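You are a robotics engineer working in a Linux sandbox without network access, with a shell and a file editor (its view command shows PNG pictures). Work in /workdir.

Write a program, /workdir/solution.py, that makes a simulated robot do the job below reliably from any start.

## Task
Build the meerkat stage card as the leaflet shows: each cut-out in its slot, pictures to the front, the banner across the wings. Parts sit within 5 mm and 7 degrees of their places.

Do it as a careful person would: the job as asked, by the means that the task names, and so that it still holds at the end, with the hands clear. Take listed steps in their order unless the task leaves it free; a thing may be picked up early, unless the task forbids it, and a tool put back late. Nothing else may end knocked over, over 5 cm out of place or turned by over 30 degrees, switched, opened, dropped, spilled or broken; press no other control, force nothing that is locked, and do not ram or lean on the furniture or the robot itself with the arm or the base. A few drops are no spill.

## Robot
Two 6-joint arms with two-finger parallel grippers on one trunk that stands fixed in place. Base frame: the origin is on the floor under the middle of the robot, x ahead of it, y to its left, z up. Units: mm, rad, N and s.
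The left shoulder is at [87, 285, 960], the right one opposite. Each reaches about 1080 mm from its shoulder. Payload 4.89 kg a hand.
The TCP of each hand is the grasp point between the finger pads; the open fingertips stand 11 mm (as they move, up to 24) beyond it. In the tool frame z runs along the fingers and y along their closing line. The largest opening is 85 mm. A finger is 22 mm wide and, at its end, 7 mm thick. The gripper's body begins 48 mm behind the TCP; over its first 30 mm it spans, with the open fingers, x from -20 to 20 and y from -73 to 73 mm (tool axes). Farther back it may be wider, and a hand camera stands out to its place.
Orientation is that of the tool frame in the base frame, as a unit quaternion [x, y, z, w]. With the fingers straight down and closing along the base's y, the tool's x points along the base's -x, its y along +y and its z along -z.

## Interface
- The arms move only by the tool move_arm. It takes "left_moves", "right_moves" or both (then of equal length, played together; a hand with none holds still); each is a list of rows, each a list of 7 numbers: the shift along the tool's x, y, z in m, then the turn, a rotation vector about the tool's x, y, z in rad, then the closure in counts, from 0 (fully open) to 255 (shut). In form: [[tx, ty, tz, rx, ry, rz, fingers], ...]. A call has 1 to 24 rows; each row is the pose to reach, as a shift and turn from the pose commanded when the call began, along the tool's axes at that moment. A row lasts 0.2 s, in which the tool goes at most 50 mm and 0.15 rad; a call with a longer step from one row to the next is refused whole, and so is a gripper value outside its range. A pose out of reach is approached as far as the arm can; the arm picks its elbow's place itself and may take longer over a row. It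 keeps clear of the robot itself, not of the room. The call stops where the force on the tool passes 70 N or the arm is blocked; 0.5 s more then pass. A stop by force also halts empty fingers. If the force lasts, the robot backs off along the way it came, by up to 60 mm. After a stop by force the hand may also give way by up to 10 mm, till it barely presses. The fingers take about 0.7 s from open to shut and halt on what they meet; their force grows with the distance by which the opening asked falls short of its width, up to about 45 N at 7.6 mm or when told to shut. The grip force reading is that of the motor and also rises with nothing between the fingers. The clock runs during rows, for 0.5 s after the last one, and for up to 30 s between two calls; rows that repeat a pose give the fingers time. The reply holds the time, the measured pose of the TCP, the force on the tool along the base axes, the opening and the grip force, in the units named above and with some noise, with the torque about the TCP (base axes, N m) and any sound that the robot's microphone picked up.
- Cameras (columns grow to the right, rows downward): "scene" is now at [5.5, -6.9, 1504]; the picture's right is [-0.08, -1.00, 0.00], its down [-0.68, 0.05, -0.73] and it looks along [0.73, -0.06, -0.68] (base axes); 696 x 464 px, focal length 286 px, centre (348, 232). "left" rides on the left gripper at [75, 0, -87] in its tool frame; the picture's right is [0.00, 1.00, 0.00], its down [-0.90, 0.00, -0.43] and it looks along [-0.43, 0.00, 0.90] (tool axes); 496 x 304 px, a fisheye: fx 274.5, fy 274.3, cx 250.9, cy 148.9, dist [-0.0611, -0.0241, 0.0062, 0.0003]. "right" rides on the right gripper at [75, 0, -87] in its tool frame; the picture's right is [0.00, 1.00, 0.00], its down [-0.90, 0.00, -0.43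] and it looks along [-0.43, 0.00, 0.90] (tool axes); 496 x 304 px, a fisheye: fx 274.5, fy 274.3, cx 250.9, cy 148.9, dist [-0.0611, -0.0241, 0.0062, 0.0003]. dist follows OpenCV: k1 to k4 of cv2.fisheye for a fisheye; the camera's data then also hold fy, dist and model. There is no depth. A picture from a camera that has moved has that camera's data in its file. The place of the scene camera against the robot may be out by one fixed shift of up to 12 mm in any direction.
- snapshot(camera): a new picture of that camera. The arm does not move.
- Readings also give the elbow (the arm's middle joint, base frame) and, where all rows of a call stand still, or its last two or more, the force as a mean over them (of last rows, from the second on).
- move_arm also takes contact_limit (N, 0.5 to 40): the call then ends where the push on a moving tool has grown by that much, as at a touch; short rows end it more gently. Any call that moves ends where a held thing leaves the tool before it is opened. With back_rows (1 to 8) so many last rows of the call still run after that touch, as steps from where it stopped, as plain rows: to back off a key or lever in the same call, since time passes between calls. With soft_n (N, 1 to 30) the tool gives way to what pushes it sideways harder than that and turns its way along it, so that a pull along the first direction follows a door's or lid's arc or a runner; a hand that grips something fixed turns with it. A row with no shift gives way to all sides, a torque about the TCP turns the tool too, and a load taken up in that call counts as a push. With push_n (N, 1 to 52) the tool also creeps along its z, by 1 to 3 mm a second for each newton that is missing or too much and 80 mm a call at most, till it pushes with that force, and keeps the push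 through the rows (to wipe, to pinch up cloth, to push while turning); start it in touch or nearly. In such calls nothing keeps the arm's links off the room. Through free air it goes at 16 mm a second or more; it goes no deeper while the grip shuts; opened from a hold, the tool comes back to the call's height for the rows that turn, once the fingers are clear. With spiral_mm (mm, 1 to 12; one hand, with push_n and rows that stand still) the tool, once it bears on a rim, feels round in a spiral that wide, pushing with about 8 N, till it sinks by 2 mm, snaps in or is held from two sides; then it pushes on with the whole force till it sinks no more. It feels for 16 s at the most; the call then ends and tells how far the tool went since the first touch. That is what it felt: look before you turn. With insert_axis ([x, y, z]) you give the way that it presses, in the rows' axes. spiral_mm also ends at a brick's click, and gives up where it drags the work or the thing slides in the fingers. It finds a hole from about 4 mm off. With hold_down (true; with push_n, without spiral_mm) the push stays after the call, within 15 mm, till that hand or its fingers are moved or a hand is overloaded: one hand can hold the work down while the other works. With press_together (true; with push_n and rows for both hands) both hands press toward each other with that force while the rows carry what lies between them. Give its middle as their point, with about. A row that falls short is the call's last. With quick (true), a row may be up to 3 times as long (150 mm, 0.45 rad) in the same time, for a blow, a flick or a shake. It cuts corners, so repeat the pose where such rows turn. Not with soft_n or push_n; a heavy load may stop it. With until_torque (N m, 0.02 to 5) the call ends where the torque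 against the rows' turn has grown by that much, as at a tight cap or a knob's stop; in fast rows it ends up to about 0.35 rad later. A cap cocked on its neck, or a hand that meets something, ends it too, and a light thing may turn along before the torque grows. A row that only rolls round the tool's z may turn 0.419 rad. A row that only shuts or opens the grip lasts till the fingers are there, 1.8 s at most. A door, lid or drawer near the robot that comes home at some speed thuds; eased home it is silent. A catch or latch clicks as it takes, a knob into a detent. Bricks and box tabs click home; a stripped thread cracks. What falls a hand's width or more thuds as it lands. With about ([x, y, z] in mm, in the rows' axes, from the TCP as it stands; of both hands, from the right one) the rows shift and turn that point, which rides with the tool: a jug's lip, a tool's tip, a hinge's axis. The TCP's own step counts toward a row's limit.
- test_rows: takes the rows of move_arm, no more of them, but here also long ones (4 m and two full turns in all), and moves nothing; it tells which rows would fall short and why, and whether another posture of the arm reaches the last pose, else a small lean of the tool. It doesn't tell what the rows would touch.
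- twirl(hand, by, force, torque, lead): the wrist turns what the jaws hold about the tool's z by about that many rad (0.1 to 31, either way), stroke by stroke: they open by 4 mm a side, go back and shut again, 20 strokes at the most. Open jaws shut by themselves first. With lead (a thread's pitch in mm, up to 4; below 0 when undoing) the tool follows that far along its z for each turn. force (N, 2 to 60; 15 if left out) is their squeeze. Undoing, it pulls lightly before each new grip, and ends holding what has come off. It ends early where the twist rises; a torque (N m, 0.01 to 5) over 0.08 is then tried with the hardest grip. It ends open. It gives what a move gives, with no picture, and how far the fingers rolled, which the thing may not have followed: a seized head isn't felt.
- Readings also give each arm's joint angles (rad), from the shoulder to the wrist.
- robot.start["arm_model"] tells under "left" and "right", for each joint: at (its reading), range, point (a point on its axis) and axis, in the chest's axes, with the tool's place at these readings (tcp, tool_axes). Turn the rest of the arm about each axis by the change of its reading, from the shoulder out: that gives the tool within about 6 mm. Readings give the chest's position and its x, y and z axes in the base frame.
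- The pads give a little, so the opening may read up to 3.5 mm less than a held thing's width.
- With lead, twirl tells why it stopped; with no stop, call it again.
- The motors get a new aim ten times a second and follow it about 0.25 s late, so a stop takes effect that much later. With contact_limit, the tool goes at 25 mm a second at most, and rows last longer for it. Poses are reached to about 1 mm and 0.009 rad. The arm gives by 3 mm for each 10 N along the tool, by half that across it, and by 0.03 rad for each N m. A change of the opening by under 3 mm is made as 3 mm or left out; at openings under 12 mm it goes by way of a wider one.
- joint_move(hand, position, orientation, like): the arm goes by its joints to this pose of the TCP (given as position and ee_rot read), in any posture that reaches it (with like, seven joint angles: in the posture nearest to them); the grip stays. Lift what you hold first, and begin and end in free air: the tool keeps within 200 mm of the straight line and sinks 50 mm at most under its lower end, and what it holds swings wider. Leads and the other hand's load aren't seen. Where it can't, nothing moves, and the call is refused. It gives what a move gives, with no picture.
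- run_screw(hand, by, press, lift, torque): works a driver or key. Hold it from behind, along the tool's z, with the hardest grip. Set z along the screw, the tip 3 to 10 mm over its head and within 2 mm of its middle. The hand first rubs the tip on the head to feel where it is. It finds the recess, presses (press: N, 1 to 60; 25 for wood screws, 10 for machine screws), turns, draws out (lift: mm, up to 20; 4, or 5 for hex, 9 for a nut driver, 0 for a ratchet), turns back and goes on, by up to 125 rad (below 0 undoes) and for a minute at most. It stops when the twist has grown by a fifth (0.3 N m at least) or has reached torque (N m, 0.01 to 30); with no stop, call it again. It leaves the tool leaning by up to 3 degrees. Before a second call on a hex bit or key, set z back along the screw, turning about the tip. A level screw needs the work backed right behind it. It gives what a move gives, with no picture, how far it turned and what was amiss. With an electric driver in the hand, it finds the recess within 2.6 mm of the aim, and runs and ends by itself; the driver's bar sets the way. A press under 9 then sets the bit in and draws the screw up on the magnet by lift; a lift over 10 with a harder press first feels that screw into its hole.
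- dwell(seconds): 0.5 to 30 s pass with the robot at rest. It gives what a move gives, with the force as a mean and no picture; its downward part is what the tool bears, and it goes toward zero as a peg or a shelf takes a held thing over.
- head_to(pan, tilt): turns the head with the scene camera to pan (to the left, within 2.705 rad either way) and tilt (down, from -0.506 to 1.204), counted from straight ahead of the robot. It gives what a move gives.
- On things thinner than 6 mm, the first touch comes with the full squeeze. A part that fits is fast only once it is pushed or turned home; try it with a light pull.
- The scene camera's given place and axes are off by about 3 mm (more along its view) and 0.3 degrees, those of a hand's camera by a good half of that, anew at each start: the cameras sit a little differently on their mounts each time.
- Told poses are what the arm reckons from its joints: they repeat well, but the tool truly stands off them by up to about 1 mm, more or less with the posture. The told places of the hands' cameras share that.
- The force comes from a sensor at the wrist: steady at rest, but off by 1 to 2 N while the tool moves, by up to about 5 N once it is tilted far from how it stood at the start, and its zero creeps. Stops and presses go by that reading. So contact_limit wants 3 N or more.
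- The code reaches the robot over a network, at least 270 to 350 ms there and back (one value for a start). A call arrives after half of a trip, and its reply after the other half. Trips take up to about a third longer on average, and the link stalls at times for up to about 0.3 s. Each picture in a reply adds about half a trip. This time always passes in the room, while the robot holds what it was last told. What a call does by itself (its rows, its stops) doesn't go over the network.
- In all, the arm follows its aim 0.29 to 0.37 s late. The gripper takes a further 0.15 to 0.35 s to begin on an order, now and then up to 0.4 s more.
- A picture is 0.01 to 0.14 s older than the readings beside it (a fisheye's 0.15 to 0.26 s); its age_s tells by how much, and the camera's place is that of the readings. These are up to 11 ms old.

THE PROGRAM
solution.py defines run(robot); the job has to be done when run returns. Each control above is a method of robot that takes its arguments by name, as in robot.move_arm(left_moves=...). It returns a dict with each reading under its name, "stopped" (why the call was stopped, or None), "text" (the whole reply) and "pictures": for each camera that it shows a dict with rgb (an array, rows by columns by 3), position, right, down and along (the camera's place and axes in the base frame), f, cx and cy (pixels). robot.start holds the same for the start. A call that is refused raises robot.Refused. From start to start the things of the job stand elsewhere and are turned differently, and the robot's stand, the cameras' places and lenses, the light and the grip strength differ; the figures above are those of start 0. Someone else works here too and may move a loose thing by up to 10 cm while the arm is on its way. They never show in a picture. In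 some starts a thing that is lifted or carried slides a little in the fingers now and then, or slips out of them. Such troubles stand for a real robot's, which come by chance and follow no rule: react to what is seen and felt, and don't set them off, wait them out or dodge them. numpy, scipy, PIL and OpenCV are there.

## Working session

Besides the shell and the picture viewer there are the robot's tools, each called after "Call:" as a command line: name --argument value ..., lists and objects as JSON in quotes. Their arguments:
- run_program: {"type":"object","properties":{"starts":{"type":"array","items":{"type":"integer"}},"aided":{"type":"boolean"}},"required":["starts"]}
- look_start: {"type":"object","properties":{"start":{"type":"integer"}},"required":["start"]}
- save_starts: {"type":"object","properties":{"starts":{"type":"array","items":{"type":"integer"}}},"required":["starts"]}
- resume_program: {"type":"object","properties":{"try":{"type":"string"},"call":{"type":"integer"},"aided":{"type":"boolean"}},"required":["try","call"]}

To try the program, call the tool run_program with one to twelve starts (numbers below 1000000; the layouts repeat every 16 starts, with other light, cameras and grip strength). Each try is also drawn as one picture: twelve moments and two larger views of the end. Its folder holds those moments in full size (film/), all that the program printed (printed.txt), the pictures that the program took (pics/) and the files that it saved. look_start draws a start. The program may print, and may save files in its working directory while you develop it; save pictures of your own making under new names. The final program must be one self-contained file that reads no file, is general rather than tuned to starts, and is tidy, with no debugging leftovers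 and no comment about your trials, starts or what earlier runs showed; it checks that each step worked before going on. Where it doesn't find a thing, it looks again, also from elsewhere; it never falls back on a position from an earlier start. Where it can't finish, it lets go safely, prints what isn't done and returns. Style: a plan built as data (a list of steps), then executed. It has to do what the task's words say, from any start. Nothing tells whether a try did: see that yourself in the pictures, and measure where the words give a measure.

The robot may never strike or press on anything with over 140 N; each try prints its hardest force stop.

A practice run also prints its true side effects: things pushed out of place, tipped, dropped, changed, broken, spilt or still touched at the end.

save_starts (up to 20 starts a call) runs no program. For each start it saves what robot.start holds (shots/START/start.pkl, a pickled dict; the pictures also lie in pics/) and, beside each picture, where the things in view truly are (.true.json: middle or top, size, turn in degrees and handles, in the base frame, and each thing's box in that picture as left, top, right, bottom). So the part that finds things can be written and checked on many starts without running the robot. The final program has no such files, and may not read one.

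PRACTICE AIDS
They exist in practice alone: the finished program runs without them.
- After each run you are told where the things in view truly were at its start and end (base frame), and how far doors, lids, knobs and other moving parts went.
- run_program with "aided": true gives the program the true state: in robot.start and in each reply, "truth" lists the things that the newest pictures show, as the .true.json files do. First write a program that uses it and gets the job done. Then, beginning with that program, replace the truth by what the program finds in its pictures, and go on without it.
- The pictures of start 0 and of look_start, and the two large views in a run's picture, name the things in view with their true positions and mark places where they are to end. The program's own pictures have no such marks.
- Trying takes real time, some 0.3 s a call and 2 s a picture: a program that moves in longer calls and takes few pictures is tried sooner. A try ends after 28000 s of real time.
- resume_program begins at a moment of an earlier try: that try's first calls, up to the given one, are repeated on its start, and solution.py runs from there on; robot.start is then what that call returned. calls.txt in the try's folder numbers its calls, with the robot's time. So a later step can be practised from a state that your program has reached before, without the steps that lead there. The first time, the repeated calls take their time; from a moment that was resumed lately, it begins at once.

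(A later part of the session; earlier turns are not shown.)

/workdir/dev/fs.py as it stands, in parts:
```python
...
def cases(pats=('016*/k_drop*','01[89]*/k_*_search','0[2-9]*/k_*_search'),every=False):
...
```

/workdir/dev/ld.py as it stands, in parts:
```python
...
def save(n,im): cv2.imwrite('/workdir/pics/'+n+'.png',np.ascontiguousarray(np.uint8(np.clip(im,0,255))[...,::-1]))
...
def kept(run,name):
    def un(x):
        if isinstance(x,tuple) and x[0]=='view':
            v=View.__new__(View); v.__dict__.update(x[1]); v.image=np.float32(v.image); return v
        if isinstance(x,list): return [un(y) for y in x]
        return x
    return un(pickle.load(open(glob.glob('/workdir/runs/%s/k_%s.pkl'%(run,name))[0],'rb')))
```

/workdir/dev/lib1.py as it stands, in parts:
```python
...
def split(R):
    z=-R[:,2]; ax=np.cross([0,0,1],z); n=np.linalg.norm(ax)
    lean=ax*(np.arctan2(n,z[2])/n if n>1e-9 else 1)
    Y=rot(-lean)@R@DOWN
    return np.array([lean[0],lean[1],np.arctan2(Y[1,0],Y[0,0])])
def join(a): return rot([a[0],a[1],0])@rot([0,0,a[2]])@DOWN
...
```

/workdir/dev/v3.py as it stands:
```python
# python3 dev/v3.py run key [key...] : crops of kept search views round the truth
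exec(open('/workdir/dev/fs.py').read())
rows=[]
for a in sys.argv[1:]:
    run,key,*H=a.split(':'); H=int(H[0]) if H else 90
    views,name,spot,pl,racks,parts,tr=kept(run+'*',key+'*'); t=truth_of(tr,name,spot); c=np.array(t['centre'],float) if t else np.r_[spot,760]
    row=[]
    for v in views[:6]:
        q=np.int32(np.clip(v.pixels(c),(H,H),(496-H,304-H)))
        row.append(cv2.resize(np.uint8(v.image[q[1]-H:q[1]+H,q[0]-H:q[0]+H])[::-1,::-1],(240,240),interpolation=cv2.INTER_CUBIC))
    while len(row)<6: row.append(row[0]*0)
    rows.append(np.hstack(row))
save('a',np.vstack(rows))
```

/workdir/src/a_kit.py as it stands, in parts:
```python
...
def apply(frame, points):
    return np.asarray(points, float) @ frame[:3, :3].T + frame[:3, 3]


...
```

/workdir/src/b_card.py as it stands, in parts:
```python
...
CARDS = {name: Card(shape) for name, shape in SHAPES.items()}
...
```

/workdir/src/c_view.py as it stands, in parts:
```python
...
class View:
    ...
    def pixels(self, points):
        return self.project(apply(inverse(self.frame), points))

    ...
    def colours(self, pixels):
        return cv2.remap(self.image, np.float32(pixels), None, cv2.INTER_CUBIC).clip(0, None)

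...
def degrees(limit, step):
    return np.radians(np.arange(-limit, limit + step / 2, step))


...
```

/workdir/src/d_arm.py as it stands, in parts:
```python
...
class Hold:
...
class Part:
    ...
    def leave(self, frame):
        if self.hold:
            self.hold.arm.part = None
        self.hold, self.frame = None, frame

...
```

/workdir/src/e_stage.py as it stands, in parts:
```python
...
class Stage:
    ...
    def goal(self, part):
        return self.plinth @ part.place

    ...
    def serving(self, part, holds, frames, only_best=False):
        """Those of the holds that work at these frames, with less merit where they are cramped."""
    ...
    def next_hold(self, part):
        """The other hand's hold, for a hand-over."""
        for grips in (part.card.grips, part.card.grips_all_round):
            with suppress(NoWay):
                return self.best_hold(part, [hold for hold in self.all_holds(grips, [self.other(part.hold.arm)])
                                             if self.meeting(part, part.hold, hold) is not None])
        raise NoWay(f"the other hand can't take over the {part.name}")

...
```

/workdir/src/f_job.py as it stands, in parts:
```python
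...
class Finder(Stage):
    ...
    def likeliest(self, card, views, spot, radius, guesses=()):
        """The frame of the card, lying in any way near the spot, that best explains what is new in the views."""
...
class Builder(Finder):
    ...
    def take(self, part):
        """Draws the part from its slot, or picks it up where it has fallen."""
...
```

```bash
cd /workdir && python3 dev/res.py 021; cat dev/t12.py
```

```text
# 021_start65 [498 1331s 
  sun: <66 take l 20> **71 sabotage sun **73 T:sun slipped out of the fingers (0.36 16 -5 192) (0.29 25 4 274) **87 guess 0.53 0.65 [862 179 768] [0.94 0.32 0.04] **99 guess 0.55 0.69 [862 179 769] [0.95 0.32 0.06] **99 true [[[864, 179, 771], -90, 72]] **99 rescue width 3.0 fingers [-0.06 0.14 -0.99] tips [-1.3 50 0. ] <99 take l -80> <104 pass r 0> (0.87 1 -0 2) (0.94 1 1 -4) v-0 (0.99 0 -0 4)
  low dune: <141 take r -40> **147 sabotage low dune **149 T:low dune slipped out of the fingers (0.18 20 6 5) (0.3 -12 -3 -60) **163 guess 0.61 0.87 [803 140 759] [-0. 0. 1.] **175 guess 0.66 0.89 [803 140 759] [-0. 0. 1.] **175 true [[[804, 140, 759], -100, 90]] **175 rescue width 54 fingers [ 0.01 -0.48 -0.88] tips [ 6. 11 -3.41] <175 take l 100> <181 pass r -20> (0.82 1 -1 -6) (0.94 0 -0 -10) v1 (0.72 0 0 19)
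  termite m: <200 take l 0> **206 sabotage termite mound **208 T:termite mound slipped out of the fingers (0.91 -1 1 -1) <222 take l 0> (0.96 -0 -1 1) v-0 (0.89 0 -1 -3)
  standing : <286 take l 0> **291 sabotage standing meerkat **293 T:standing meerkat slipped out of the fingers (0.15 2 -1 26) (0.33 3 -5 -59) **307 guess 0.62 0.75 [802 117 759] [-0. -0. 1.] **319 guess 0.71 0.78 [802 117 759] [-0. -0. 1.] **319 true [[[804, 116, 759], -178, 90]] **319 rescue width 43 fingers [ 0. 0. -1.] tips [ 0. 6. -1.17] <319 take l 180> <325 pass r 0> (0.87 -0 1 17) (0.94 1 -2 -4) v-0 (0.99 0 -0 1)
  grass: <377 take l 10> (0.93 -0 0 -17) v1 (0.89 0 2 1) <392 take r 0> **398 sabotage grass **400 T:grass slipped out of the fingers (0.25 -6 -1 -29) (0.29 4 -5 4) **414 guess 0.48 0.89 [ 772 -185 759] [-0. -0. -1.] **426 guess 0.49 0.85 [ 772 -185 759] [-0. -0. -1.] **426 true [[[756, 70, 762], -90, 0], [[773, -186, 759], -91, 90]] **426 rescue width 42 fingers [ 0. 0. -1.] tips [0. 2. 0.98] <426 take r 180> <432 pass l 0> (0.7 -1 0 14) (1.0 0 1 -6) v0 (0.7 -0 -1 34)
# 021_start69 [844 2210s 
  low dune: <125 take r -40> **131 sabotage low dune **133 T:low dune slipped out of the fingers (0.26 -9 4 141) (0.18 -15 -20 -37) **148 guess 0.53 0.86 [819 46 759] [0. 0. 1.] **160 guess 0.67 0.85 [819 46 759] [-0. 0. 1.] **160 true [[[819, 47, 759], -97, 90]] **160 rescue width 54 fingers [ 0. 0. -1.] tips [ 4.16 11 -3.89] <160 take l 180> **167 T:fingers missed the low dune (0.19 -4 -24 7) **181 guess 0.57 0.88 [790 41 759] [0. 0. 1.] **193 guess 0.56 0.86 [790 41 759] [0. 0. 1.] **193 true [[[790, 42, 759], -96, 90]] **193 rescue width 54 fingers [ 0. -0. -1.] tips [ 5. 13 -3.8 ] <193 take l 180> **199 T:other hand can't take over the low dune **203 GIVEN UP set up the low dune
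  termite m: <203 take l 0> **213 plinth again 0.97 [ 2.7 -14 -0.3 0.22 -0.22 47] (0.88 0 -0 -3) (0.82 0 -0 8) v0 (0.66 0 -0 5)
  trotting : <240 take l -40> **246 T:trotting meerkat slipped out of the fingers (0.92 1 0 -6) <260 take l -40> **265 sabotage trotting meerkat **267 T:trotting meerkat slipped out of the fingers (0.33 20 15 129) (0.22 5 -16 213) **281 guess 0.31 0.6 [763 187 773] [-0.99 0. 0.13] **293 guess 0.48 0.65 [762 185 776 ] [-0.99 0.12 0.08] **293 true [[[763, 187, 777], -87, 81]] **293 rescue width 3.0 fingers [-0.11 0.38 -0.92] tips [-3.93 -0.64 0. ] <293 take l 60> <298 pass r -40> (0.9 -1 1 28) (0.84 0 -1 14) v7 v3 v1 (0.91 -1 0 -2)
  meerkat p: <321 take l 0> **327 sabotage meerkat pup **329 T:meerkat pup slipped out of the fingers (0.89 1 1 25)
  standing : <343 take l 0> **348 sabotage standing meerkat **350 T:standing meerkat slipped out of the fingers (0.21 11 -3 -283) (0.36 -12 -4 290) **364 guess 0.44 0.33 [681 57 750] [ 0.3 -0.16 -0.94] **376 guess 0.49 0.39 [679 53 741] [-0. -0. -1.] **376 true [[[787, 80, 802], -87, 16]] (0.25 8 -5 -45) (0.34 -13 -8 288) **388 guess 0.4 0.38 [684 62 755] [ 0.73 -0.04 -0.69] **400 guess 0.48 0.39 [679 53 741] [-0. -0. -1.] **400 true [[[787, 80, 802], -87, 16]] **400 rescue width 42 fingers [ 0. -0. -1.] tips [ 6.64 -1.72 1.13] <400 take r 180> **408 T:fingers missed the standing meerkat (0.38 -12 -9 268) **422 guess 0.45 0.47 [688 51 754] [ 0.61 -0.19 -0.77] **434 guess 0.48 0.37 [682 50 741] [-0. -0. -1.] **434 true [[[787, 80, 802], -87, 16]] (0.52 -12 -6 245) **446 guess 0.46 0.4 [682 50 741] [-0. -0. -1.] **458 guess 0.47 0.39 [682 50 741] [-0. -0. -1.] **458 true [[[787, 80, 802], -87, 16]] **458 rescue width 41 fingers [ 0. -0. -1.] tips [11 61 0.89] <458 take l 180> **465 T:fingers missed the standing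 meerkat (0.5 -13 -7 244) **479 guess 0.48 0.38 [685 55 741] [-0. -0. -1.] **491 guess 0.47 0.39 [685 55 741] [-0. -0. -1.] **491 true [[[787, 80, 802], -87, 16]] (0.56 -14 -6 235) **503 guess 0.48 0.41 [685 55 741] [-0. -0. -1.] **515 guess 0.47 0.38 [685 55 741] [-0. 0. -1.] **515 true [[[787, 80, 802], -87, 16]] **515 rescue width 42 fingers [ 0. 0. -1.] tips [ 9.7 -4.29 1.13] <515 take r 180> **522 T:fingers missed the standing meerkat (0.5 -19 2 83) **536 guess 0.46
  banner: <703 take r 0> **708 sabotage banner **710 T:banner slipped out of the fingers (0.56 -2 -23 -2) **724 guess 0.6 0.89 [ 731 -243 759] [ 0. -0. -1.] **736 guess 0.71 0.64 [ 731 -243 759] [0. 0. 1.] **736 true [[[731, -244, 759], -90, 90]] **736 rescue width 38 fingers [ 0. -0. -1.] tips [-14 5. 0.26] <736 take r 180> <742 pass l -10> (0.96 -12 0 -4) <745 pass l -10> (0.98 0 -0 0) (0.63 14 -1 4) (0.64 -1 -0 1) v14 v14 v14 v14 v14 **774 T:banner doesn't go into its slot (0.48 -0 0 -5) (0.52 -0 0 -5) v14 v14 v14 v15 v15 (0.67 0 -0 3) v14 v14 v14 v14 v14 (0.42 -1 -22 3) (0.4 10 20 -41) **825 guess 0.61 0.95 [635 39 741] [0. 0. 1.] **837 guess 0.54 0.97 [634 39 741] [-0. 0. -1.] **837 true [[[635, 40, 741], 93, 90]] **837 rescue width 38 fingers [ 0. -0. -1.] tips [-14 5. 0.26] <837 take l 180> **844 T:fingers missed the banner **844 GIVEN UP set up the banner
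# 021_start70 [500 1291s 
  high dune: <80 take r 0> **86 sabotage high dune **88 T:high dune slipped out of the fingers (0.92 -0 -1 0) <102 take r 0> (1.0 0 -0 3) v14 v0 (0.7 0 0 -3)
  trotting : <167 take r -40> **173 sabotage trotting meerkat **175 T:trotting meerkat slipped out of the fingers (0.15 1 14 94) (0.19 4 -15 282) **189 guess 0.33 0.51 [759 171 783] [-0.96 0.27 -0.09] **201 guess 0.36 0.66 [760 149 781] [-1. -0. 0.1] **201 true [[[761, 149, 781], 92, 90]] (0.22 -2 13 273) (0.21 9 -17 272) **213 guess 0.44 0.2 [570 307 741] [ 0. -0. -1.] **225 guess 0.35 0.04 [600 251 741] [-0. -0. -1.] **225 true [[[761, 149, 781], 92, 90]] **225 rescue width 3.0 fingers [-0.12 0.49 -0.86] tips [-1.59 21 0. ] <225 take l 60> <230 pass r -40> (0.94 0 1 -16) (0.86 0 0 6) v15 v1 (0.84 0 0 -0)
  wing: <349 take l 0> **355 sabotage wing **357 T:wing slipped out of the fingers (0.12 5 2 207) (0.36 15 -9 -184) **371 guess 0.41 0.72 [776 13 775] [-0.82 -0.04 0.57] **383 guess 0.51 0.62 [776 13 775] [-0.82 -0.05 0.57] **383 true [[[777, 13, 775], 169, 92], [[860, -400, 811], -90, 0]] **383 rescue width 3.0 fingers [-0.44 -0.7 -0.56] tips [-3.94 0.71 0. ] <383 take l 140> <388 pass r 60> (0.91 0 -1 -18) <399 pass l 0> (0.9 1 3 -4) (0.98 -1 0 1) v1 (0.71 1 0 4) <422 take r 0> (0.97 -0 -0 1) v0 (0.75 -0 0 -19)
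  banner: <438 take r 0> **443 sabotage banner **445 T:banner slipped out of the fingers (0.44 0 -23 -2) **459 guess 0.84 0.93 [ 776 -344 759] [-0. 0. -1.] **471 guess 0.84 0.94 [ 776 -344 759] [-0. 0. -1.] **471 true [[[777, -345, 759], -90, 90]] **471 rescue width 38 fingers [ 0. -0. -1.] tips [24 5. -0.26] <471 take r 180> <477 pass l 0> (1.0 -2 2 9) (0.87 3 -2 1) v13 v-0 (0.95 -1 -1 5)
# 021_start73 [699 1901s 
  sun: <66 take l 40> **71 sabotage sun **73 T:sun slipped out of the fingers (0.31 18 -6 209) (0.25 8 15 276) **87 guess 0.37 0.8 [912 105 770] [ 0.94 0.33 -0.07] **99 guess 0.5 0.77 [912 105 770] [ 0.94 0.33 -0.06] **99 true [[[914, 106, 771], -90, 72]] **99 rescue width 3.0 fingers [-0.06 -0.48 -0.87] tips [-3.86 51 0. ] <99 take l -100> <105 pass r -30> (0.76 0 -0 12) (0.85 -2 1 -1) v13 v-0 (0.92 -0 0 -2)
  tree: <187 take r -20> **193 sabotage tree **195 T:tree slipped out of the fingers (0.27 29 -7 268) (0.51 -40 15 -325) **209 guess 0.25 0.64 [870 -81 803] [-0.05 0.9 -0.43] **221 guess 0.26 0.67 [871 -80 803] [-0.05 0.9 -0.43] **221 true [[[869, -81, 804], -100, 24]] (0.31 34 14 148) (0.42 -50 12 -283) **233 guess 0.17 0.72 [869 -81 802] [-0.08 0.91 -0.4 ] **245 guess 0.28 0.54 [869 -82 804] [-0.08 0.9 -0.44] **245 true [[[869, -81, 804], -100, 24]] (0.32 -38 8 -123) (0.39 -46 13 -284) **257 guess 0.27 0.59 [872 -80 803] [-0.11 0.88 -0.47] **269 guess 0.26 0.67 [870 -80 803] [-0.04 0.9 -0.43] **269 true [[[869, -81, 804], -100, 24]] (0.35 9 -14 -301) **281 guess 0.18 0.56 [ 799 -236 803] [ 0.49 -0.85 -0.18] **293 guess 0.14 0.44 [ 808 -220 780] [-0.95 0.31 -0.02] **293 true [[[869, -81, 804], -100, 24]] **293 rescue width 3.0 fingers [ 0.43 -0.04 -0.9 ] tips [ 1.29 70 0. ] <293 take l 0> (0.83 -1 3 -37) (0.82 0 0 3) v1 (0.81 1 0 0)
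  trotting : <310 take l 60> **315 sabotage trotting meerkat **317 T:trotting meerkat slipped out of the fingers (0.9 -2 0 -8) <331 take l 60> (0.88 0 -0 14) v0 (0.9 -0 0 -5)
  aloe: <389 take l -10> **394 sabotage aloe **396 T:aloe slipped out of the fingers (0.35 6 -1 26) (0.49 -10 -0 105) **410 guess 0.31 0.73 [843 139 769] [0.87 0.48 0.11] **422 guess 0.37 0.55 [843 137 766] [ 0.99 -0.11 0.02] **422 true [[[843, 140, 770], -88, 58]] (0.29 7 -1 53) (0.38 -9 -0 129) **434 guess 0.38 0.78 [840 139 770] [-0.86 0.51 0.02] **446 guess 0.33 0.68 [841 139 770] [-0.86 0.51 0.03] **446 true [[[843, 140, 770], -88, 58]] **446 rescue width 3.0 fingers [-0.03 -0.01 -1. ] tips [-2.34 1.2 0. ] <446 take l 60> <451 pass r -20> (0.87 0 -1 -12) (0.84 -0 1 28) v14 v1 (0.86 -0 -0 2)
  wing: <508 take l 0> **514 sabotage wing **516 T:wing slipped out of the fingers (0.22 -38 -10 -173) (0.32 -0 -14 122) **530 guess 0.76 0.94 [808 175 760] [-0. 0. 1.] **542 guess 0.85 0.94 [808 175 760] [-0. 0. 1.] **542 true [[[808, 176, 759], -46, 90], [[910, -350, 811], -90, 0]] **542 rescue width 38 fingers [ 0. -0. -1.] tips [ 0. 50 -0.26] <542 take l 180> <548 pass r 70> (0.99 -0 -1 -8) <556 pass l 0> (0.87 1 4 4) (1.0 -1 -1 -6) v-0 (0.68 -1 -0 13) <577 take r 0> (1.0 -2 -0 -3) v0 (0.96 -0 0 2)
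  banner: <593 take r 0> **598 sabotage banner **600 T:banner slipped out of the fingers (0.34 -6 -24 1) **614 guess 0.38 0.52 [ 790 -268 775] [-0. -0.87 -0.49] **626 guess 0.41 0.46 [ 802 -273 778] [-0. -0.99 -0.15] **626 true [[[806, -157, 848], -90, 37]] (0.46 -13 -24 1) **638 guess 0.16 0.47 [ 611 -186 736] [0. 0.1 1. ] (0.57 -10 -24 2) (0.4 14 2 5) **650 guess 0.34 0.68 [ 613 -159 747] [-0. -0.38 0.93] **662 guess 0.5 0.25 [ 646 -201 748] [-0. -0.52 0.85] **662 true [[[806, -157, 848], -90, 37]] **662 rescue width 3.0 fingers [-0.14 -0.34 -0.93] tips [ 0.38 -2.31 0. ] <662 take r 160> <668 pass l 50> **668 T:right hand has no free way <668 pass l 50> (0.46 -4 -25 26) (0.54 -5 21 -22) **687 guess 0.13 0.55 [611 19 736] [-0. 0.08 -1. ] **699 guess 0.5 0.53 [744 24 742] [-0. 0. -1.] **699 true [[[673, 150, 741], -73, 90]] **699 T:fingers can't get at the banner where it lies **699 GIVEN UP set up the banner
exec(open('/workdir/dev/fs.py').read())
F={**pickle.load(open('dev/found0.pkl','rb')),**pickle.load(open('dev/found1.pkl','rb'))}
for tag,b,part,views,spot,t in cases():
    fr=F[tag]
    if t['tilt']>80 and t['tilt']<100 and abs(fr[2,2])<.9999 and t['foot_top_z'][1]-t['foot_top_z'][0]<9:
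        c=apply(fr,part.card.cloud); print(tag,part.name,t['tilt'],t['foot_top_z'],t['centre'],c[:,2].min().round(1),c[:,2].max().round(1),np.unique(b.ground(c).round(1),return_counts=True))
```

```bash
cd /workdir && cat dev/ld.py dev/t10.py; python3 dev/v3.py 021_start69:736_sec:130 021_start70:471_sec:130 021_start69:837_sec:130 021_start69:376_sec:90
```

```text
import sys,pickle,json,time,glob
sys.path.insert(0,'/workdir/dev')
exec(''.join(open(f).read() for f in sorted(glob.glob('/workdir/src/*.py'))))
np.set_printoptions(precision=2,suppress=True,linewidth=200)
def save(n,im): cv2.imwrite('/workdir/pics/'+n+'.png',np.ascontiguousarray(np.uint8(np.clip(im,0,255))[...,::-1]))
def loadpic(f):
    p=json.load(open(f[:-3]+'json')); p['rgb']=cv2.imread(f)[...,::-1].copy(); return p
def overlay(view,items,z=2,flip=True):
    im=cv2.resize(np.uint8(view.image),None,fx=z,fy=z,interpolation=cv2.INTER_CUBIC)
    for pat,fr in items:
        P=apply(fr,pat.seen_from(apply(inverse(fr),view.frame[:3,3]))); h=hidden(view.frame[:3,3],P,view.blockers)
        for q,k in zip(view.pixels(P),h): cv2.circle(im,tuple(np.int32(np.round(((q+.5)*z-.5)*4))),3,(0,0,255) if k else (255,0,0),-1,cv2.LINE_AA,2)
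    return im[::-1,::-1] if flip else im
def diff(a,b):
    d=inverse(a)@b; return np.r_[d[:3,3],turn_of(d)*1000]
def kept(run,name):
    def un(x):
        if isinstance(x,tuple) and x[0]=='view':
            v=View.__new__(View); v.__dict__.update(x[1]); v.image=np.float32(v.image); return v
        if isinstance(x,list): return [un(y) for y in x]
        return x
    return un(pickle.load(open(glob.glob('/workdir/runs/%s/k_%s.pkl'%(run,name))[0],'rb')))
exec(open('/workdir/dev/fs.py').read())
w=int(sys.argv[1]); only=[a for a in sys.argv[2:] if '=' not in a]; last=[None]
for a in sys.argv[2:]:
    if '=' in a: exec(a)
DEV.say=staticmethod(lambda *a: last.__setitem__(0,a)); out={}; ok=[]; T=[]
C=[c for c in cases() if not only or any(o in c[0] or o in c[2].name for o in only)]
for tag,b,part,views,spot,t in C[w::2]:
    if np.linalg.norm(spot-t['centre'][:2])>100: spot=(spot+2*np.array(t['centre'][:2]))/3
    t0=time.time(); fr=b.likeliest(part.card,views,spot,75).frame; a=last[0]; out[tag]=fr; T.append(time.time()-t0)
    e=np.linalg.norm(apply(fr,part.card.middle)-t['centre']); tilt=np.degrees(np.arccos(fr[2,1]))
    if e<4 and abs(tilt-t['tilt'])<9: ok.append('%.0f/%.0f%s'%(100*a[1],100*a[2],'f' if abs(fr[2,2])>.9999 else 'F' if abs(fr[2,2])>.99 else ''))
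    else: print(tag,part.name[:8],'BAD e%.0f t%.0f(%d)'%(e,tilt,t['tilt']),'%.2f %.2f'%(a[1],a[2]))
print(len(ok),'ok',*ok,'%.0fs'%np.mean(T))
pickle.dump(out,open('/workdir/dev/found%d.pkl'%w,'wb'))
```

View /workdir/pics/a.png

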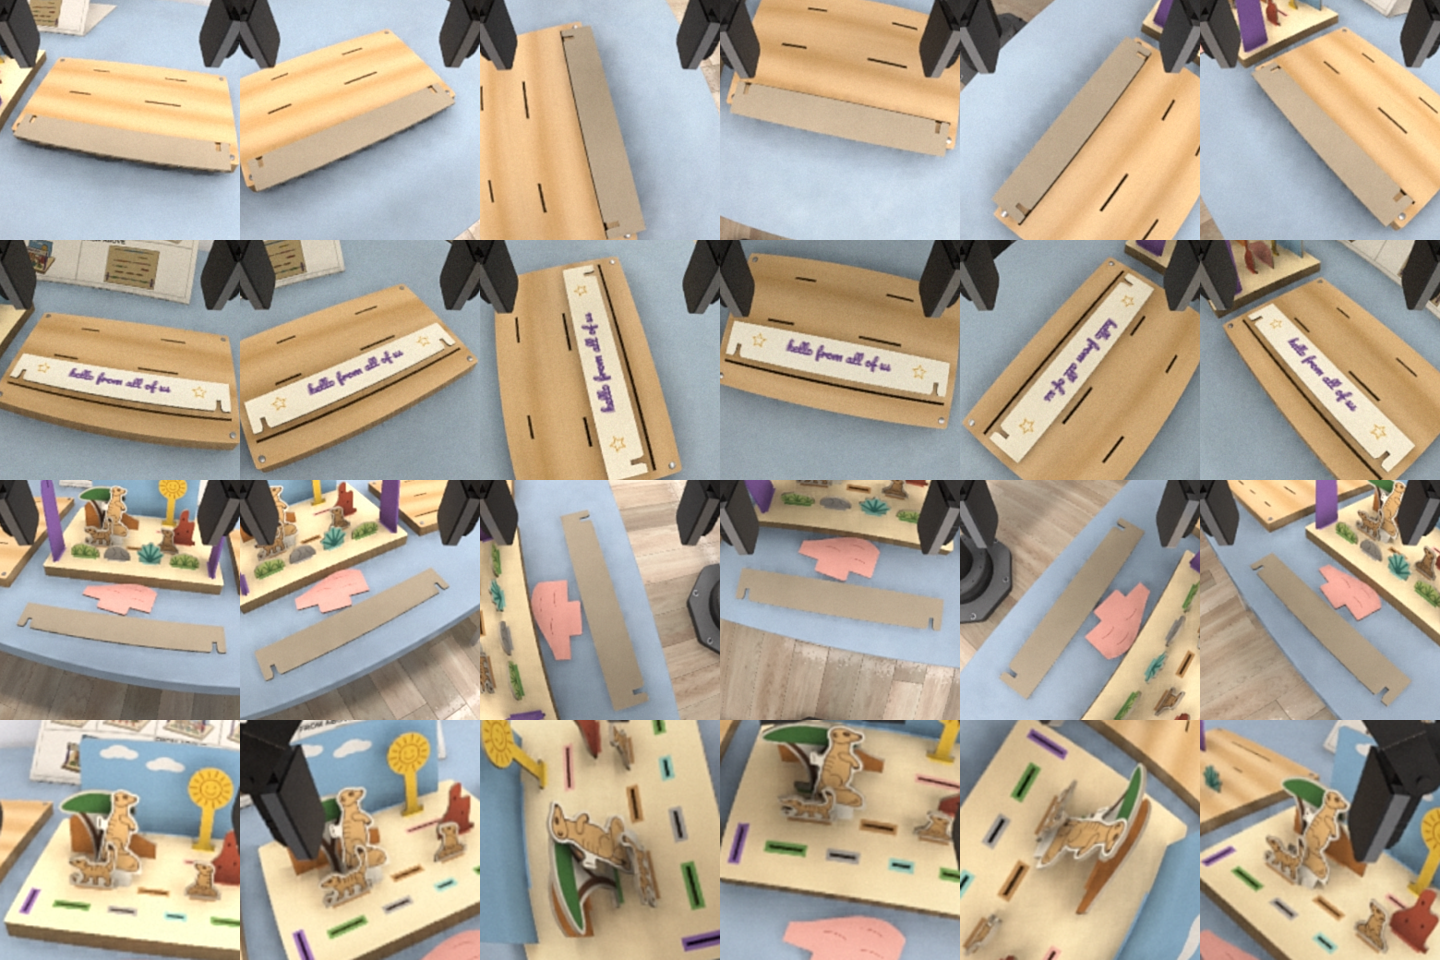

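```bash
cd /workdir && ls runs/*/k_*boulder* | head -20; python3 - <<'E'
exec(open('/workdir/dev/fs.py').read())
for tag,b,part,views,spot,t in cases(every=True):
    if part.name in('boulder','banner','sun','sky','aloe','grass'): print(tag,part.name,t and (t['centre'],t['yaw'],t['tilt']),end=' | ')
E
```

```text
runs/015_start0/k_210_boulder.pkl
runs/015_start0/k_215_boulder.pkl
runs/015_start6/k_182_boulder.pkl
runs/015_start6/k_187_boulder.pkl
runs/016_start24/k_217_boulder.pkl
runs/016_start24/k_222_boulder.pkl
runs/016_start25/k_211_boulder.pkl
runs/016_start25/k_217_boulder.pkl
runs/017_start40/k_207_boulder.pkl
runs/017_start40/k_222_boulder.pkl
runs/017_start41/k_220_boulder.pkl
runs/017_start41/k_227_boulder.pkl
runs/017_start43/k_264_boulder.pkl
runs/017_start43/k_285_boulder.pkl
runs/017_start45/k_223_boulder.pkl
runs/017_start45/k_228_boulder.pkl
runs/018_start48/k_222_boulder.pkl
runs/018_start48/k_227_boulder.pkl
runs/018_start52/k_255_boulder.pkl
runs/018_start52/k_309_boulder.pkl
016_24_11 grass ([722.0, 305.0, 759.0], -90.0, 90) | 016_25_10 aloe ([828.0, 49.0, 780.0], -91.0, 20) | 016_29_00 sky ([934.0, 205.0, 813.0], -95.0, 29) | 016_29_09 boulder ([769.0, 213.0, 759.0], -90.0, 90) | 016_29_12 grass ([798.0, -159.0, 759.0], -91.0, 90) | 016_30_01 sun ([864.0, 35.0, 776.0], -91.0, 82) | 016_37_01 sun ([859.0, 216.0, 776.0], -90.0, 84) | 019_56_254 grass ([731.0, 268.0, 759.0], -89.0, 90) | 019_56_288 grass ([731.0, 283.0, 759.0], -84.0, 90) | 019_56_328 grass ([732.0, 296.0, 759.0], -83.0, 90) | 019_57_072 sky ([932.0, 225.0, 813.0], -92.0, 29) | 019_57_096 sky ([932.0, 225.0, 813.0], -92.0, 29) | 019_57_120 sky ([932.0, 225.0, 813.0], -92.0, 29) | 019_57_145 sky ([932.0, 225.0, 813.0], -92.0, 29) | 019_57_170 sky ([932.0, 225.0, 813.0], -92.0, 29) | 019_58_087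 sun ([862.0, 108.0, 775.0], -90.0, 80) | 019_58_341 aloe ([780.0, 141.0, 751.0], -141.0, 110) | 019_58_375 aloe ([793.0, 141.0, 751.0], -145.0, 113) | 019_58_409 aloe ([800.0, 140.0, 741.0], 85.0, 90) | 019_58_433 aloe ([800.0, 140.0, 741.0], 85.0, 90) | 019_58_465 aloe ([800.0, 140.0, 741.0], 85.0, 90) | 019_58_499 aloe ([832.0, 140.0, 741.0], 84.0, 90) | 019_58_523 aloe ([832.0, 140.0, 741.0], 84.0, 90) | 019_58_547 aloe ([832.0, 140.0, 741.0], 84.0, 90) | 019_58_571 aloe ([832.0, 140.0, 741.0], 84.0, 90) | 019_58_597 aloe ([832.0, 140.0, 741.0], 84.0, 90) | 019_61_087 sun ([806.0, 96.0, 751.0], 88.0, 86) | 019_61_121 sun ([805.0, 94.0, 750.0], 83.0, 86) | 019_61_155 sun ([803.0, 91.0, 750.0], 81.0, 86) | 019_61_195 sun ([797.0, 90.0, 750.0], 82.0, 87) | 019_61_229 sun ([796.0, 89.0, 749.0], 83.0, 87) | 019_61_263 sun ([799.0, 91.0, 750.0], 81.0, 86) | 020_64_133 grass ([713.0, -230.0, 752.0], 102.0, 128) | 020_70_087 sun ([863.0, 89.0, 795.0], -90.0, 0) | 020_70_111 sun ([863.0, 89.0, 795.0], -90.0, 0) | 020_73_073 sky ([946.0, 144.0, 759.0], -120.0, 90) | 021_65_087 sun ([864.0, 179.0, 771.0], -90.0, 72) | 021_65_414 grass ([773.0, -186.0, 759.0], -91.0, 90) | 021_69_724 banner ([731.0, -244.0, 759.0], -90.0, 90) | 021_69_825 banner ([635.0, 40.0, 741.0], 93.0, 90) | 021_70_459 banner ([777.0, -345.0, 759.0], -90.0, 90) | 021_73_087 sun ([914.0, 106.0, 771.0], -90.0, 72) | 021_73_410 aloe ([843.0, 140.0, 770.0], -88.0, 58) | 021_73_434 aloe ([843.0, 140.0, 770.0], -88.0, 58) | 021_73_614 banner ([806.0, -157.0, 848.0], -90.0, 37) | 021_73_638 banner ([806.0, -157.0, 848.0], -90.0, 37) | 021_73_650 banner ([806.0, -157.0, 848.0], -90.0, 37) | 021_73_687 banner ([673.0, 150.0, 741.0], -73.0, 90) | 
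```

```bash
cd /workdir && cat > dev/v4.py <<'E'
exec(open('/workdir/dev/fs.py').read())
def rect(view,card,fr,z=4):
    us,vs=np.arange(-22,22,1/z),np.arange(26,-16,-1/z)
    g=np.dstack([*np.meshgrid(us,vs),np.zeros((len(vs),len(us)))])
    return view.colours(view.pixels(apply(fr,g)))
rows=[];row=[]
for f in sorted(glob.glob('runs/01[6-8]*/k_*_boulder.pkl'))[::2][:8]:
    views,name,fr,m,pl,cl=kept(f.split('/')[1],f.split('/k_')[1][:-4]); row.append(rect(views[0],CARDS[name],m))
rows.append(np.hstack(row))
for tg in ('016_29_09','016_24_11','016_29_12','021_65_414'):
  for tag,b,part,views,spot,t in cases():
    if tag==tg:
        if np.linalg.norm(spot-t['centre'][:2])>100: spot=(spot+2*np.array(t['centre'][:2]))/3
        fr=b.likeliest(part.card,views,np.array(t['centre'][:2]),30).frame; print(tag,fr[2,:3])
        row=[rect(v,part.card,fr) for v in views]; row+=[row[0]*0]*(8-len(row)); rows.append(np.hstack(row))
save('a',np.vstack(rows))
E
python3 dev/v4.py
```

```text
Traceback (most recent call last):
  File "/workdir/dev/v4.py", line 8, in <module>
    views,name,fr,m,pl,cl=kept(f.split('/')[1],f.split('/k_')[1][:-4]); row.append(rect(views[0],CARDS[name],m))
                                                                                        ~~~~~^^^
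TypeError: 'View' object is not subscriptable
```

View /workdir/pics/a.png

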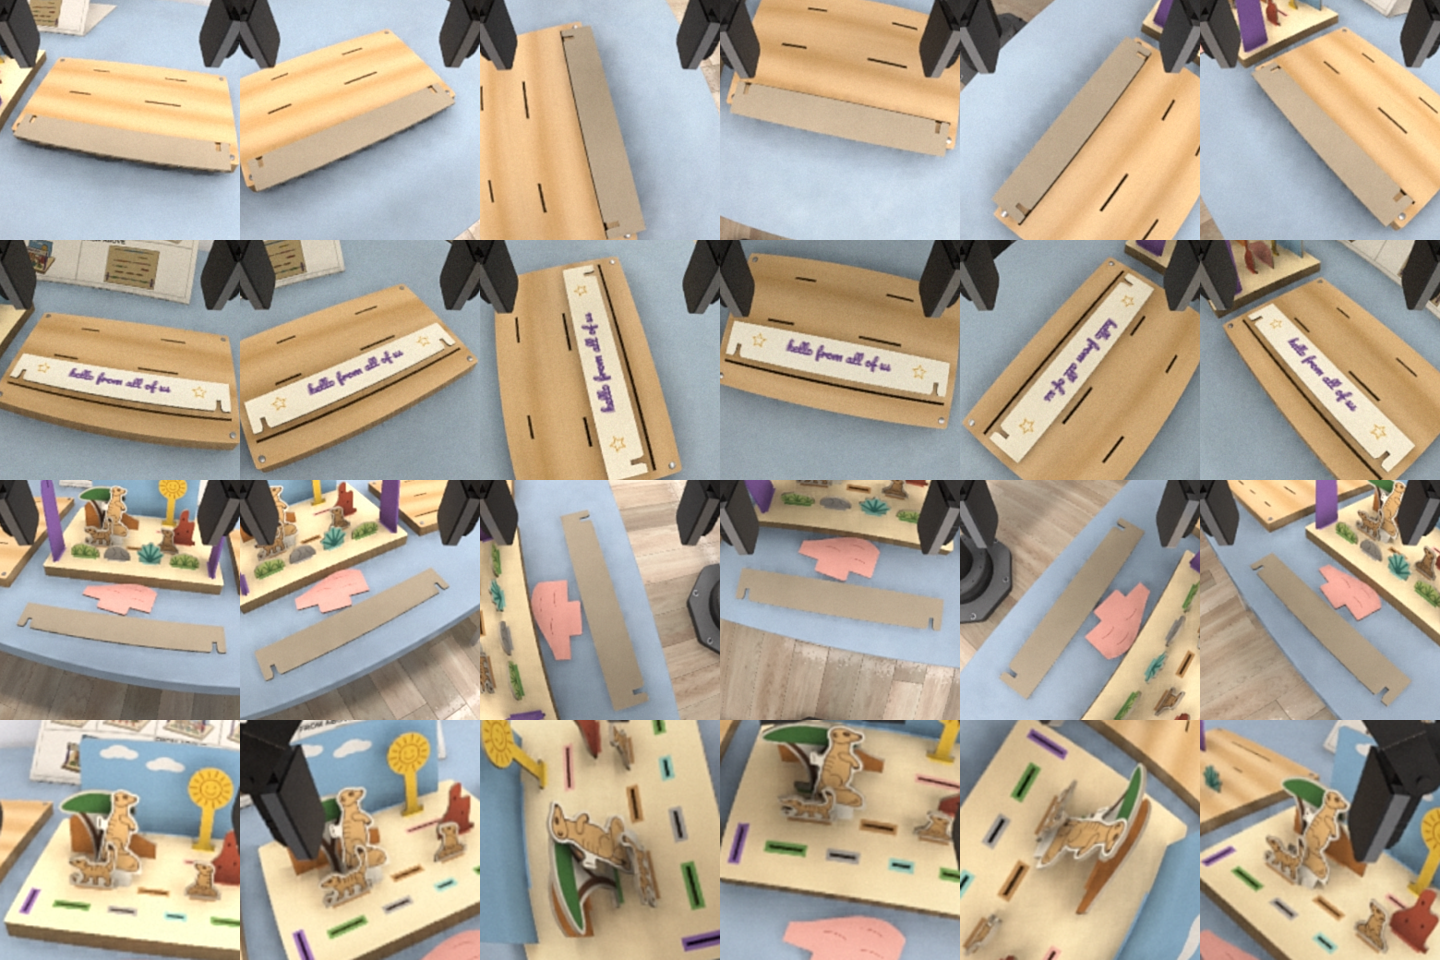

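```bash
cd /workdir && sed -i 's/rect(views\[0\],CARDS/rect(views[0] if isinstance(views,list) else views,CARDS/' dev/v4.py && python3 dev/v4.py
```

```text
016_29_09 [-0.  0.  1.]
016_24_11 [0. 0. 1.]
016_29_12 [ 0. -0. -1.]
021_65_414 [-0.  0. -1.]
```

View /workdir/pics/a.png

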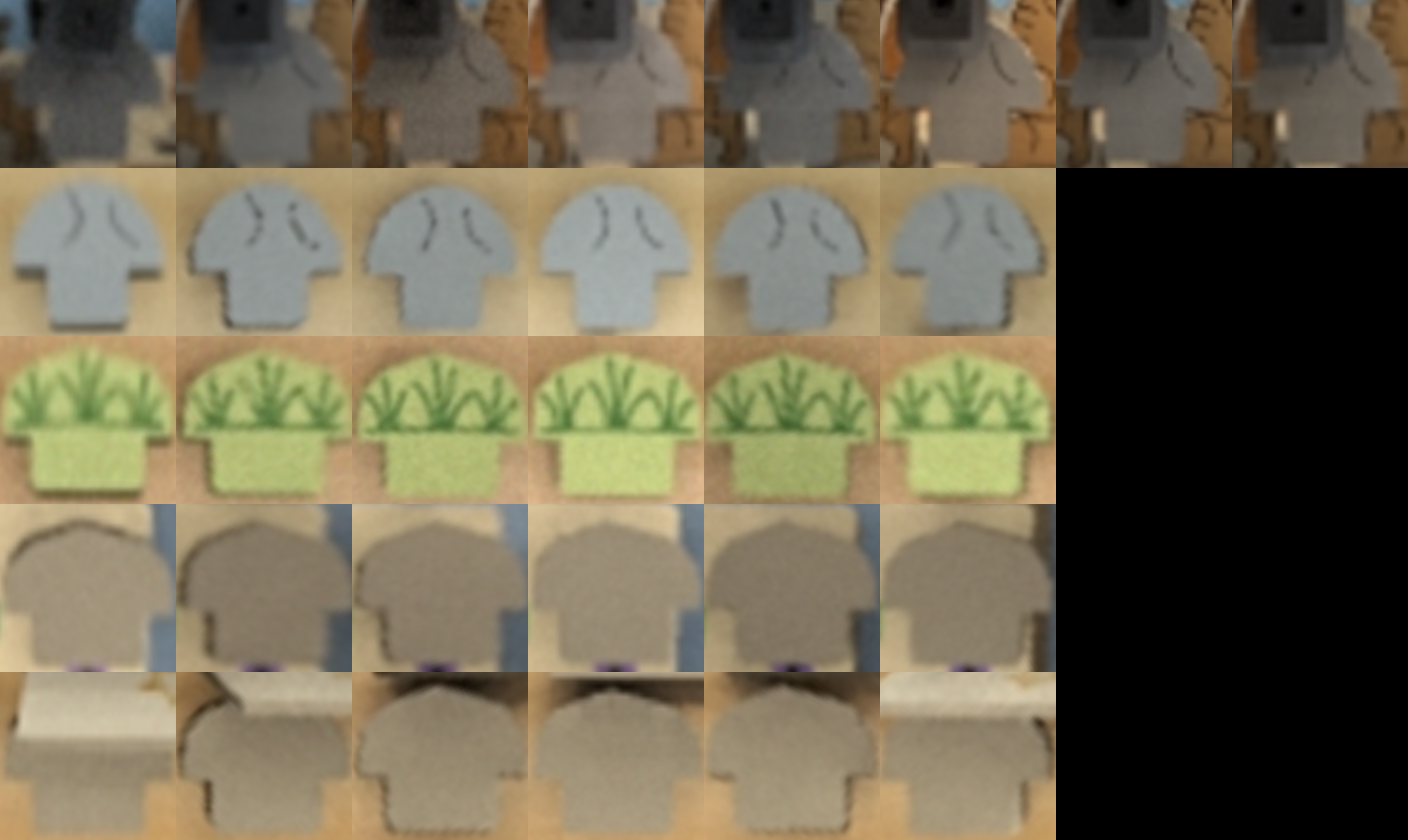

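```bash
cd /workdir && for k in '\[160 .*== take' '\[193 .*== take' '\[837 .*== take'; do grep -A9 "$k" runs/021_start69/dev.txt | cut -c1-210; echo; done; grep -A8 '\[175 .*== take' runs/021_start65/dev.txt | cut -c1-210;  grep -A8 '\[471 .*== take' runs/021_start70/dev.txt | cut -c1-210
```

```text
[160 359s] == take low dune left lean 180 tips [ 4.2 11.2] cam -1.0 merit -2.32
      mv l 1 [786.3   4.6 915.6] err [ 0.   0.  -0.1  0.   0.   0. ] f [ 0.6 -1.9 -1.3] gap 65.2  
      mv l 23 [816.9  42.6 824.4] err [ 0.1  0.1 -0.   2.6  5.8 -4.6] f [ 0.5 -2.4 -0.4] gap 65.2  
      mv l 11 [816.8  42.  779.3] err [-0.  -0.5 -0.1 -2.8 -0.1  2.4] f [ 0.6 -2.  -0.3] gap 65.2 {'contact_limit': 8} 
      mv l 9 [817.1  42.  775.6] err [0.3 0.  3.8 0.  0.  0. ] f [ 0.4 -2.   0.6] gap 65.2 {'contact_limit': 4} stopped in row 8 (left hand): the force on the tool changed by as much as was asked; the c
      mv l 1 [822.3  41.7 785.1] err [  5.2  -0.3   9.5  -5.5 -46.9  -7. ] f [ 0.6 -2.2  0.2] gap 2.8  stopped in row 1 (left hand): the held thing left the tool; the commanded pose is now the 
      mv l 1 [821.4  41.4 784.2] err [-0.9 -0.3 -0.9  2.9  0.1 -2.8] f [-2.8 -1.8 -1.9] gap 64.8  
      mv l 8 [817.8  42.6 825.3] err [ 1.   0.1  0.9 -5.7 -0.2 -0.4] f [ 1.4 -1.8 -0.9] gap 65.2  
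[167 390s] TROUBLE the fingers missed the low dune
      mv l 5 [818.6  42.8 875.5] err [0.8 0.2 0.2 0.  0.  0. ] f [ 0.4 -2.1 -0.9] gap 65.2  

[193 454s] == take low dune left lean 180 tips [ 5.  13.2] cam -1.0 merit -2.0
      mv l 1 [758.2  -0.5 916.3] err [ 0.1  0.  -0.1  0.   0.   0. ] f [ 0.5 -1.2 -0.5] gap 64.4  
      mv l 24 [789.3  36.  824.5] err [-0.3 -0.2 -0.   3.   2.7 -0.4] f [ 0.2 -2.   0.1] gap 64.4  
      mv l 11 [789.2  35.9 779. ] err [-0.4 -0.3 -0.5 -4.   4.4 -0.4] f [ 0.8 -2.   0.1] gap 64.4 {'contact_limit': 8} 
      mv l 9 [789.2  35.7 775.8] err [ 0.  -0.2  4.3 -1.5 -1.3  2.8] f [ 0.  -1.5  1.4] gap 64.4 {'contact_limit': 4} stopped in row 7 (left hand): the force on the tool changed by as much as was asked; the c
      mv l 1 [789.5  35.7 778.3] err [ 0.3  0.   2.5 -1.5 -1.4 -2.8] f [-1.2 -0.8  7.4] gap 55.2  
      mv l 8 [789.4  35.8 806.4] err [-0.1  0.1 -2.4  1.3 -1.5  0. ] f [ 0.7 -1.6 -0.6] gap 55.2  
[199 483s] TROUBLE the other hand can't take over the low dune
[199 483s] TROUBLE the other hand can't take over the low dune
[199 483s] TROUBLE the other hand can't take over the low dune

[837 2182s] == take banner left lean 180 tips [-14.9   5. ] cam -1.0 merit -1.52
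      mv l 1 [602.3  -2.3 916.6] err [0.1 0.  0.1 0.  0.  0. ] f [ 1.4 -1.3  0.4] gap 48.0  
      mv l 10 [635.6  23.9 810.1] err [-0.1 -0.8  0.   1.4 -1.4  3.3] f [ 1.3 -1.8  0.9] gap 48.0  
      mv l 12 [635.5  24.9 764.7] err [-0.2  0.2 -0.4  0.   0.  -8. ] f [ 1.5 -1.8  0.8] gap 48.0 {'contact_limit': 8} 
      mv l 9 [635.7  24.8 763.9] err [ 0.2 -0.1  6.7  0.1 -2.8 -0. ] f [ 1.3 -1.8  1.5] gap 48.4 {'contact_limit': 4} stopped in row 5 (left hand): the force on the tool changed by as much as was asked; the c
      mv l 1 [636.2  24.8 766.8] err [ 0.5  0.   2.9 -0.1  5.7  2.8] f [ 1.  -1.5  7.9] gap 0.0  
      mv l 1 [636.7  24.8 766.1] err [ 0.5  0.  -0.7 -0.  -0.  -2.8] f [ 1.  -1.8  0.5] gap 48.0  
      mv l 8 [634.1  24.9 807.6] err [-1.6  0.2 -2.5 -0.1  2.8  1.9] f [ 1.5 -1.7  0.5] gap 48.0  
[844 2210s] TROUBLE the fingers missed the banner
[844 2210s] !! GIVEN UP set up the banner

[175 460s] == take low dune left lean 100 tips [ 6.  11.5] cam 1.0 merit -1.46
      mv l 1 [771.   98.7 916.5] err [0.1 0.  0.  0.  0.  0. ] f [2.4 0.  0.7] gap 64.8  
      mv l 13 [800.2 168.6 816.3] err [ 0.2  0.2 -0.3 -3.  -2.7 -0.5] f [-1.8  1.5 -0.7] gap 64.8  
      mv l 11 [800.8 146.9 776.7] err [ 0.5  0.1 -0.4 -3.3 -2.3  0.9] f [-1.4  1.4 -1.6] gap 64.8 {'contact_limit': 8} 
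      mv l 9 [800.4 142.9 770.5] err [-0.5 -0.4  0.4  0.4 -0.3 -1.4] f [-1.6  1.4 -0.5] gap 64.8 {'contact_limit': 4} 
      mv l 1 [800.6 144.  772.1] err [ 0.2  1.1  1.6  2.7  2.1 -3.4] f [-2.   1.2  3.4] gap 54.0  
      mv l 8 [800.3 143.1 801. ] err [-0.3 -0.9 -1.6  1.4 -0.7  3.1] f [-1.5  0.7 -1.4] gap 54.0  
[181 486s] == pass low dune right lean -20 tips [42.3 23.3] cam 1.0 merit -3.97
      mv l 14 [708.9  28.9 886.2] err [-0.1 -0.4 -0.1 -0.7  2.5  2.8] f [-3.3  0.8 -1.2] gap 54.0  
[471 1202s] == take banner right lean 180 tips [24.8  5. ] cam -1.0 merit -1.77
      mv r 1 [ 743.6 -386.5  916.5] err [0. 0. 0. 0. 0. 0.] f [-0.2  0.  -0.3] gap 48.0  
      mv r 23 [ 776.8 -368.3  828.2] err [-0.1  0.6  0.   2.8  2.8 -1.2] f [-0.3 -0.5 -0.4] gap 48.0  
      mv r 12 [ 777.5 -369.3  783.3] err [ 0.6 -0.4  0.1  2.8  2.8 -1.2] f [-0.2 -0.6  0.2] gap 48.0 {'contact_limit': 8} 
      mv r 9 [ 777.4 -369.1  778.6] err [-0.1  0.2  2.8  0.   0.   0. ] f [-0.6 -0.2  0.5] gap 48.0 {'contact_limit': 4} stopped in row 8 (right hand): the force on the tool changed by as much as was asked; the
      mv r 1 [ 778.1 -369.2  780.1] err [ 0.7 -0.1  1.5  0.  -2.8 -0. ] f [-0.8 -0.7  4.5] gap 38.0  
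      mv r 8 [ 777.4 -369.1  808.9] err [-0.7  0.1 -1.7  0.   0.   0. ] f [-0.7 -0.3 -0.8] gap 38.0  
[477 1230s] == pass banner left lean 0 tips [-2.9  4.2] cam -1.0 merit 0.69
      mv r 24 [ 708.4 -100.3  926.5] err [-0.3 -0.4 -0.3  0.5  0.8 -1.8] f [-0.5 -1.7  1.5] gap 38.0  
```

```bash
cd /workdir && cp -r src dev/src_bak3 && cat > dev/t14.py <<'E'
# every edge grip of every card: is there a chain of hand-overs?
exec(open('/workdir/dev/fs.py').read())
tag,b0,part,views,spot,t=[c for c in cases(('021_start69/k_181_search',))][0]
names=sys.argv[1:]
def chain(b,part,h):
    part.take(h); h.arm.gap=h.width; n=0
    try:
        while not b.serving(part,[h],[b.goal(part)]) and n<5:
            h=b.next_hold(part); n+=1; part.take(h); h.arm.gap=3
    except NoWay: n='X%d'%n
    part.leave(None); return n
for k,p in enumerate(b0.parts):
    if names and not any(n in p.name for n in names): continue
    for j,q in enumerate(b0.parts): q.set_up=j<k; q.frame=None if j<=k else q.home
    p.fallen=True; G=[g for g in p.card.grips_all_round if g[2]>3 and abs(g[1][2,2])>.99][:12]; t0=time.time(); out=[]
    for m,g,w in G:
        out.append('w%.0f(%.0f,%.0f)%s%s:'%(w,*apply(g,(0,0,20))[:2],'F' if g[2,2]<0 else 'B','%+.0f'%np.degrees(np.arctan2(g[1,0],g[0,0])))+'/'.join(str(chain(b0,p,Hold(a,g,m,w))) for a in b0.arms))
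    print(p.name,*out,'%.0fs'%(time.time()-t0),flush=True)
E
python3 dev/t14.py 'low dune'
```

```text
low dune w54(5,13)B+180:1/2 w54(5,13)B-0:X0/2 w54(5,13)F+180:X0/2 w54(5,13)F-0:1/2 w55(9,14)B+180:1/2 w55(9,14)B-0:X0/2 w55(9,14)F+180:X0/2 w55(9,14)F-0:1/2 w55(4,11)B-170:1/2 w55(4,11)B+10:1/2 w55(4,11)F-170:X0/2 w55(4,11)F+10:1/2 113s
```

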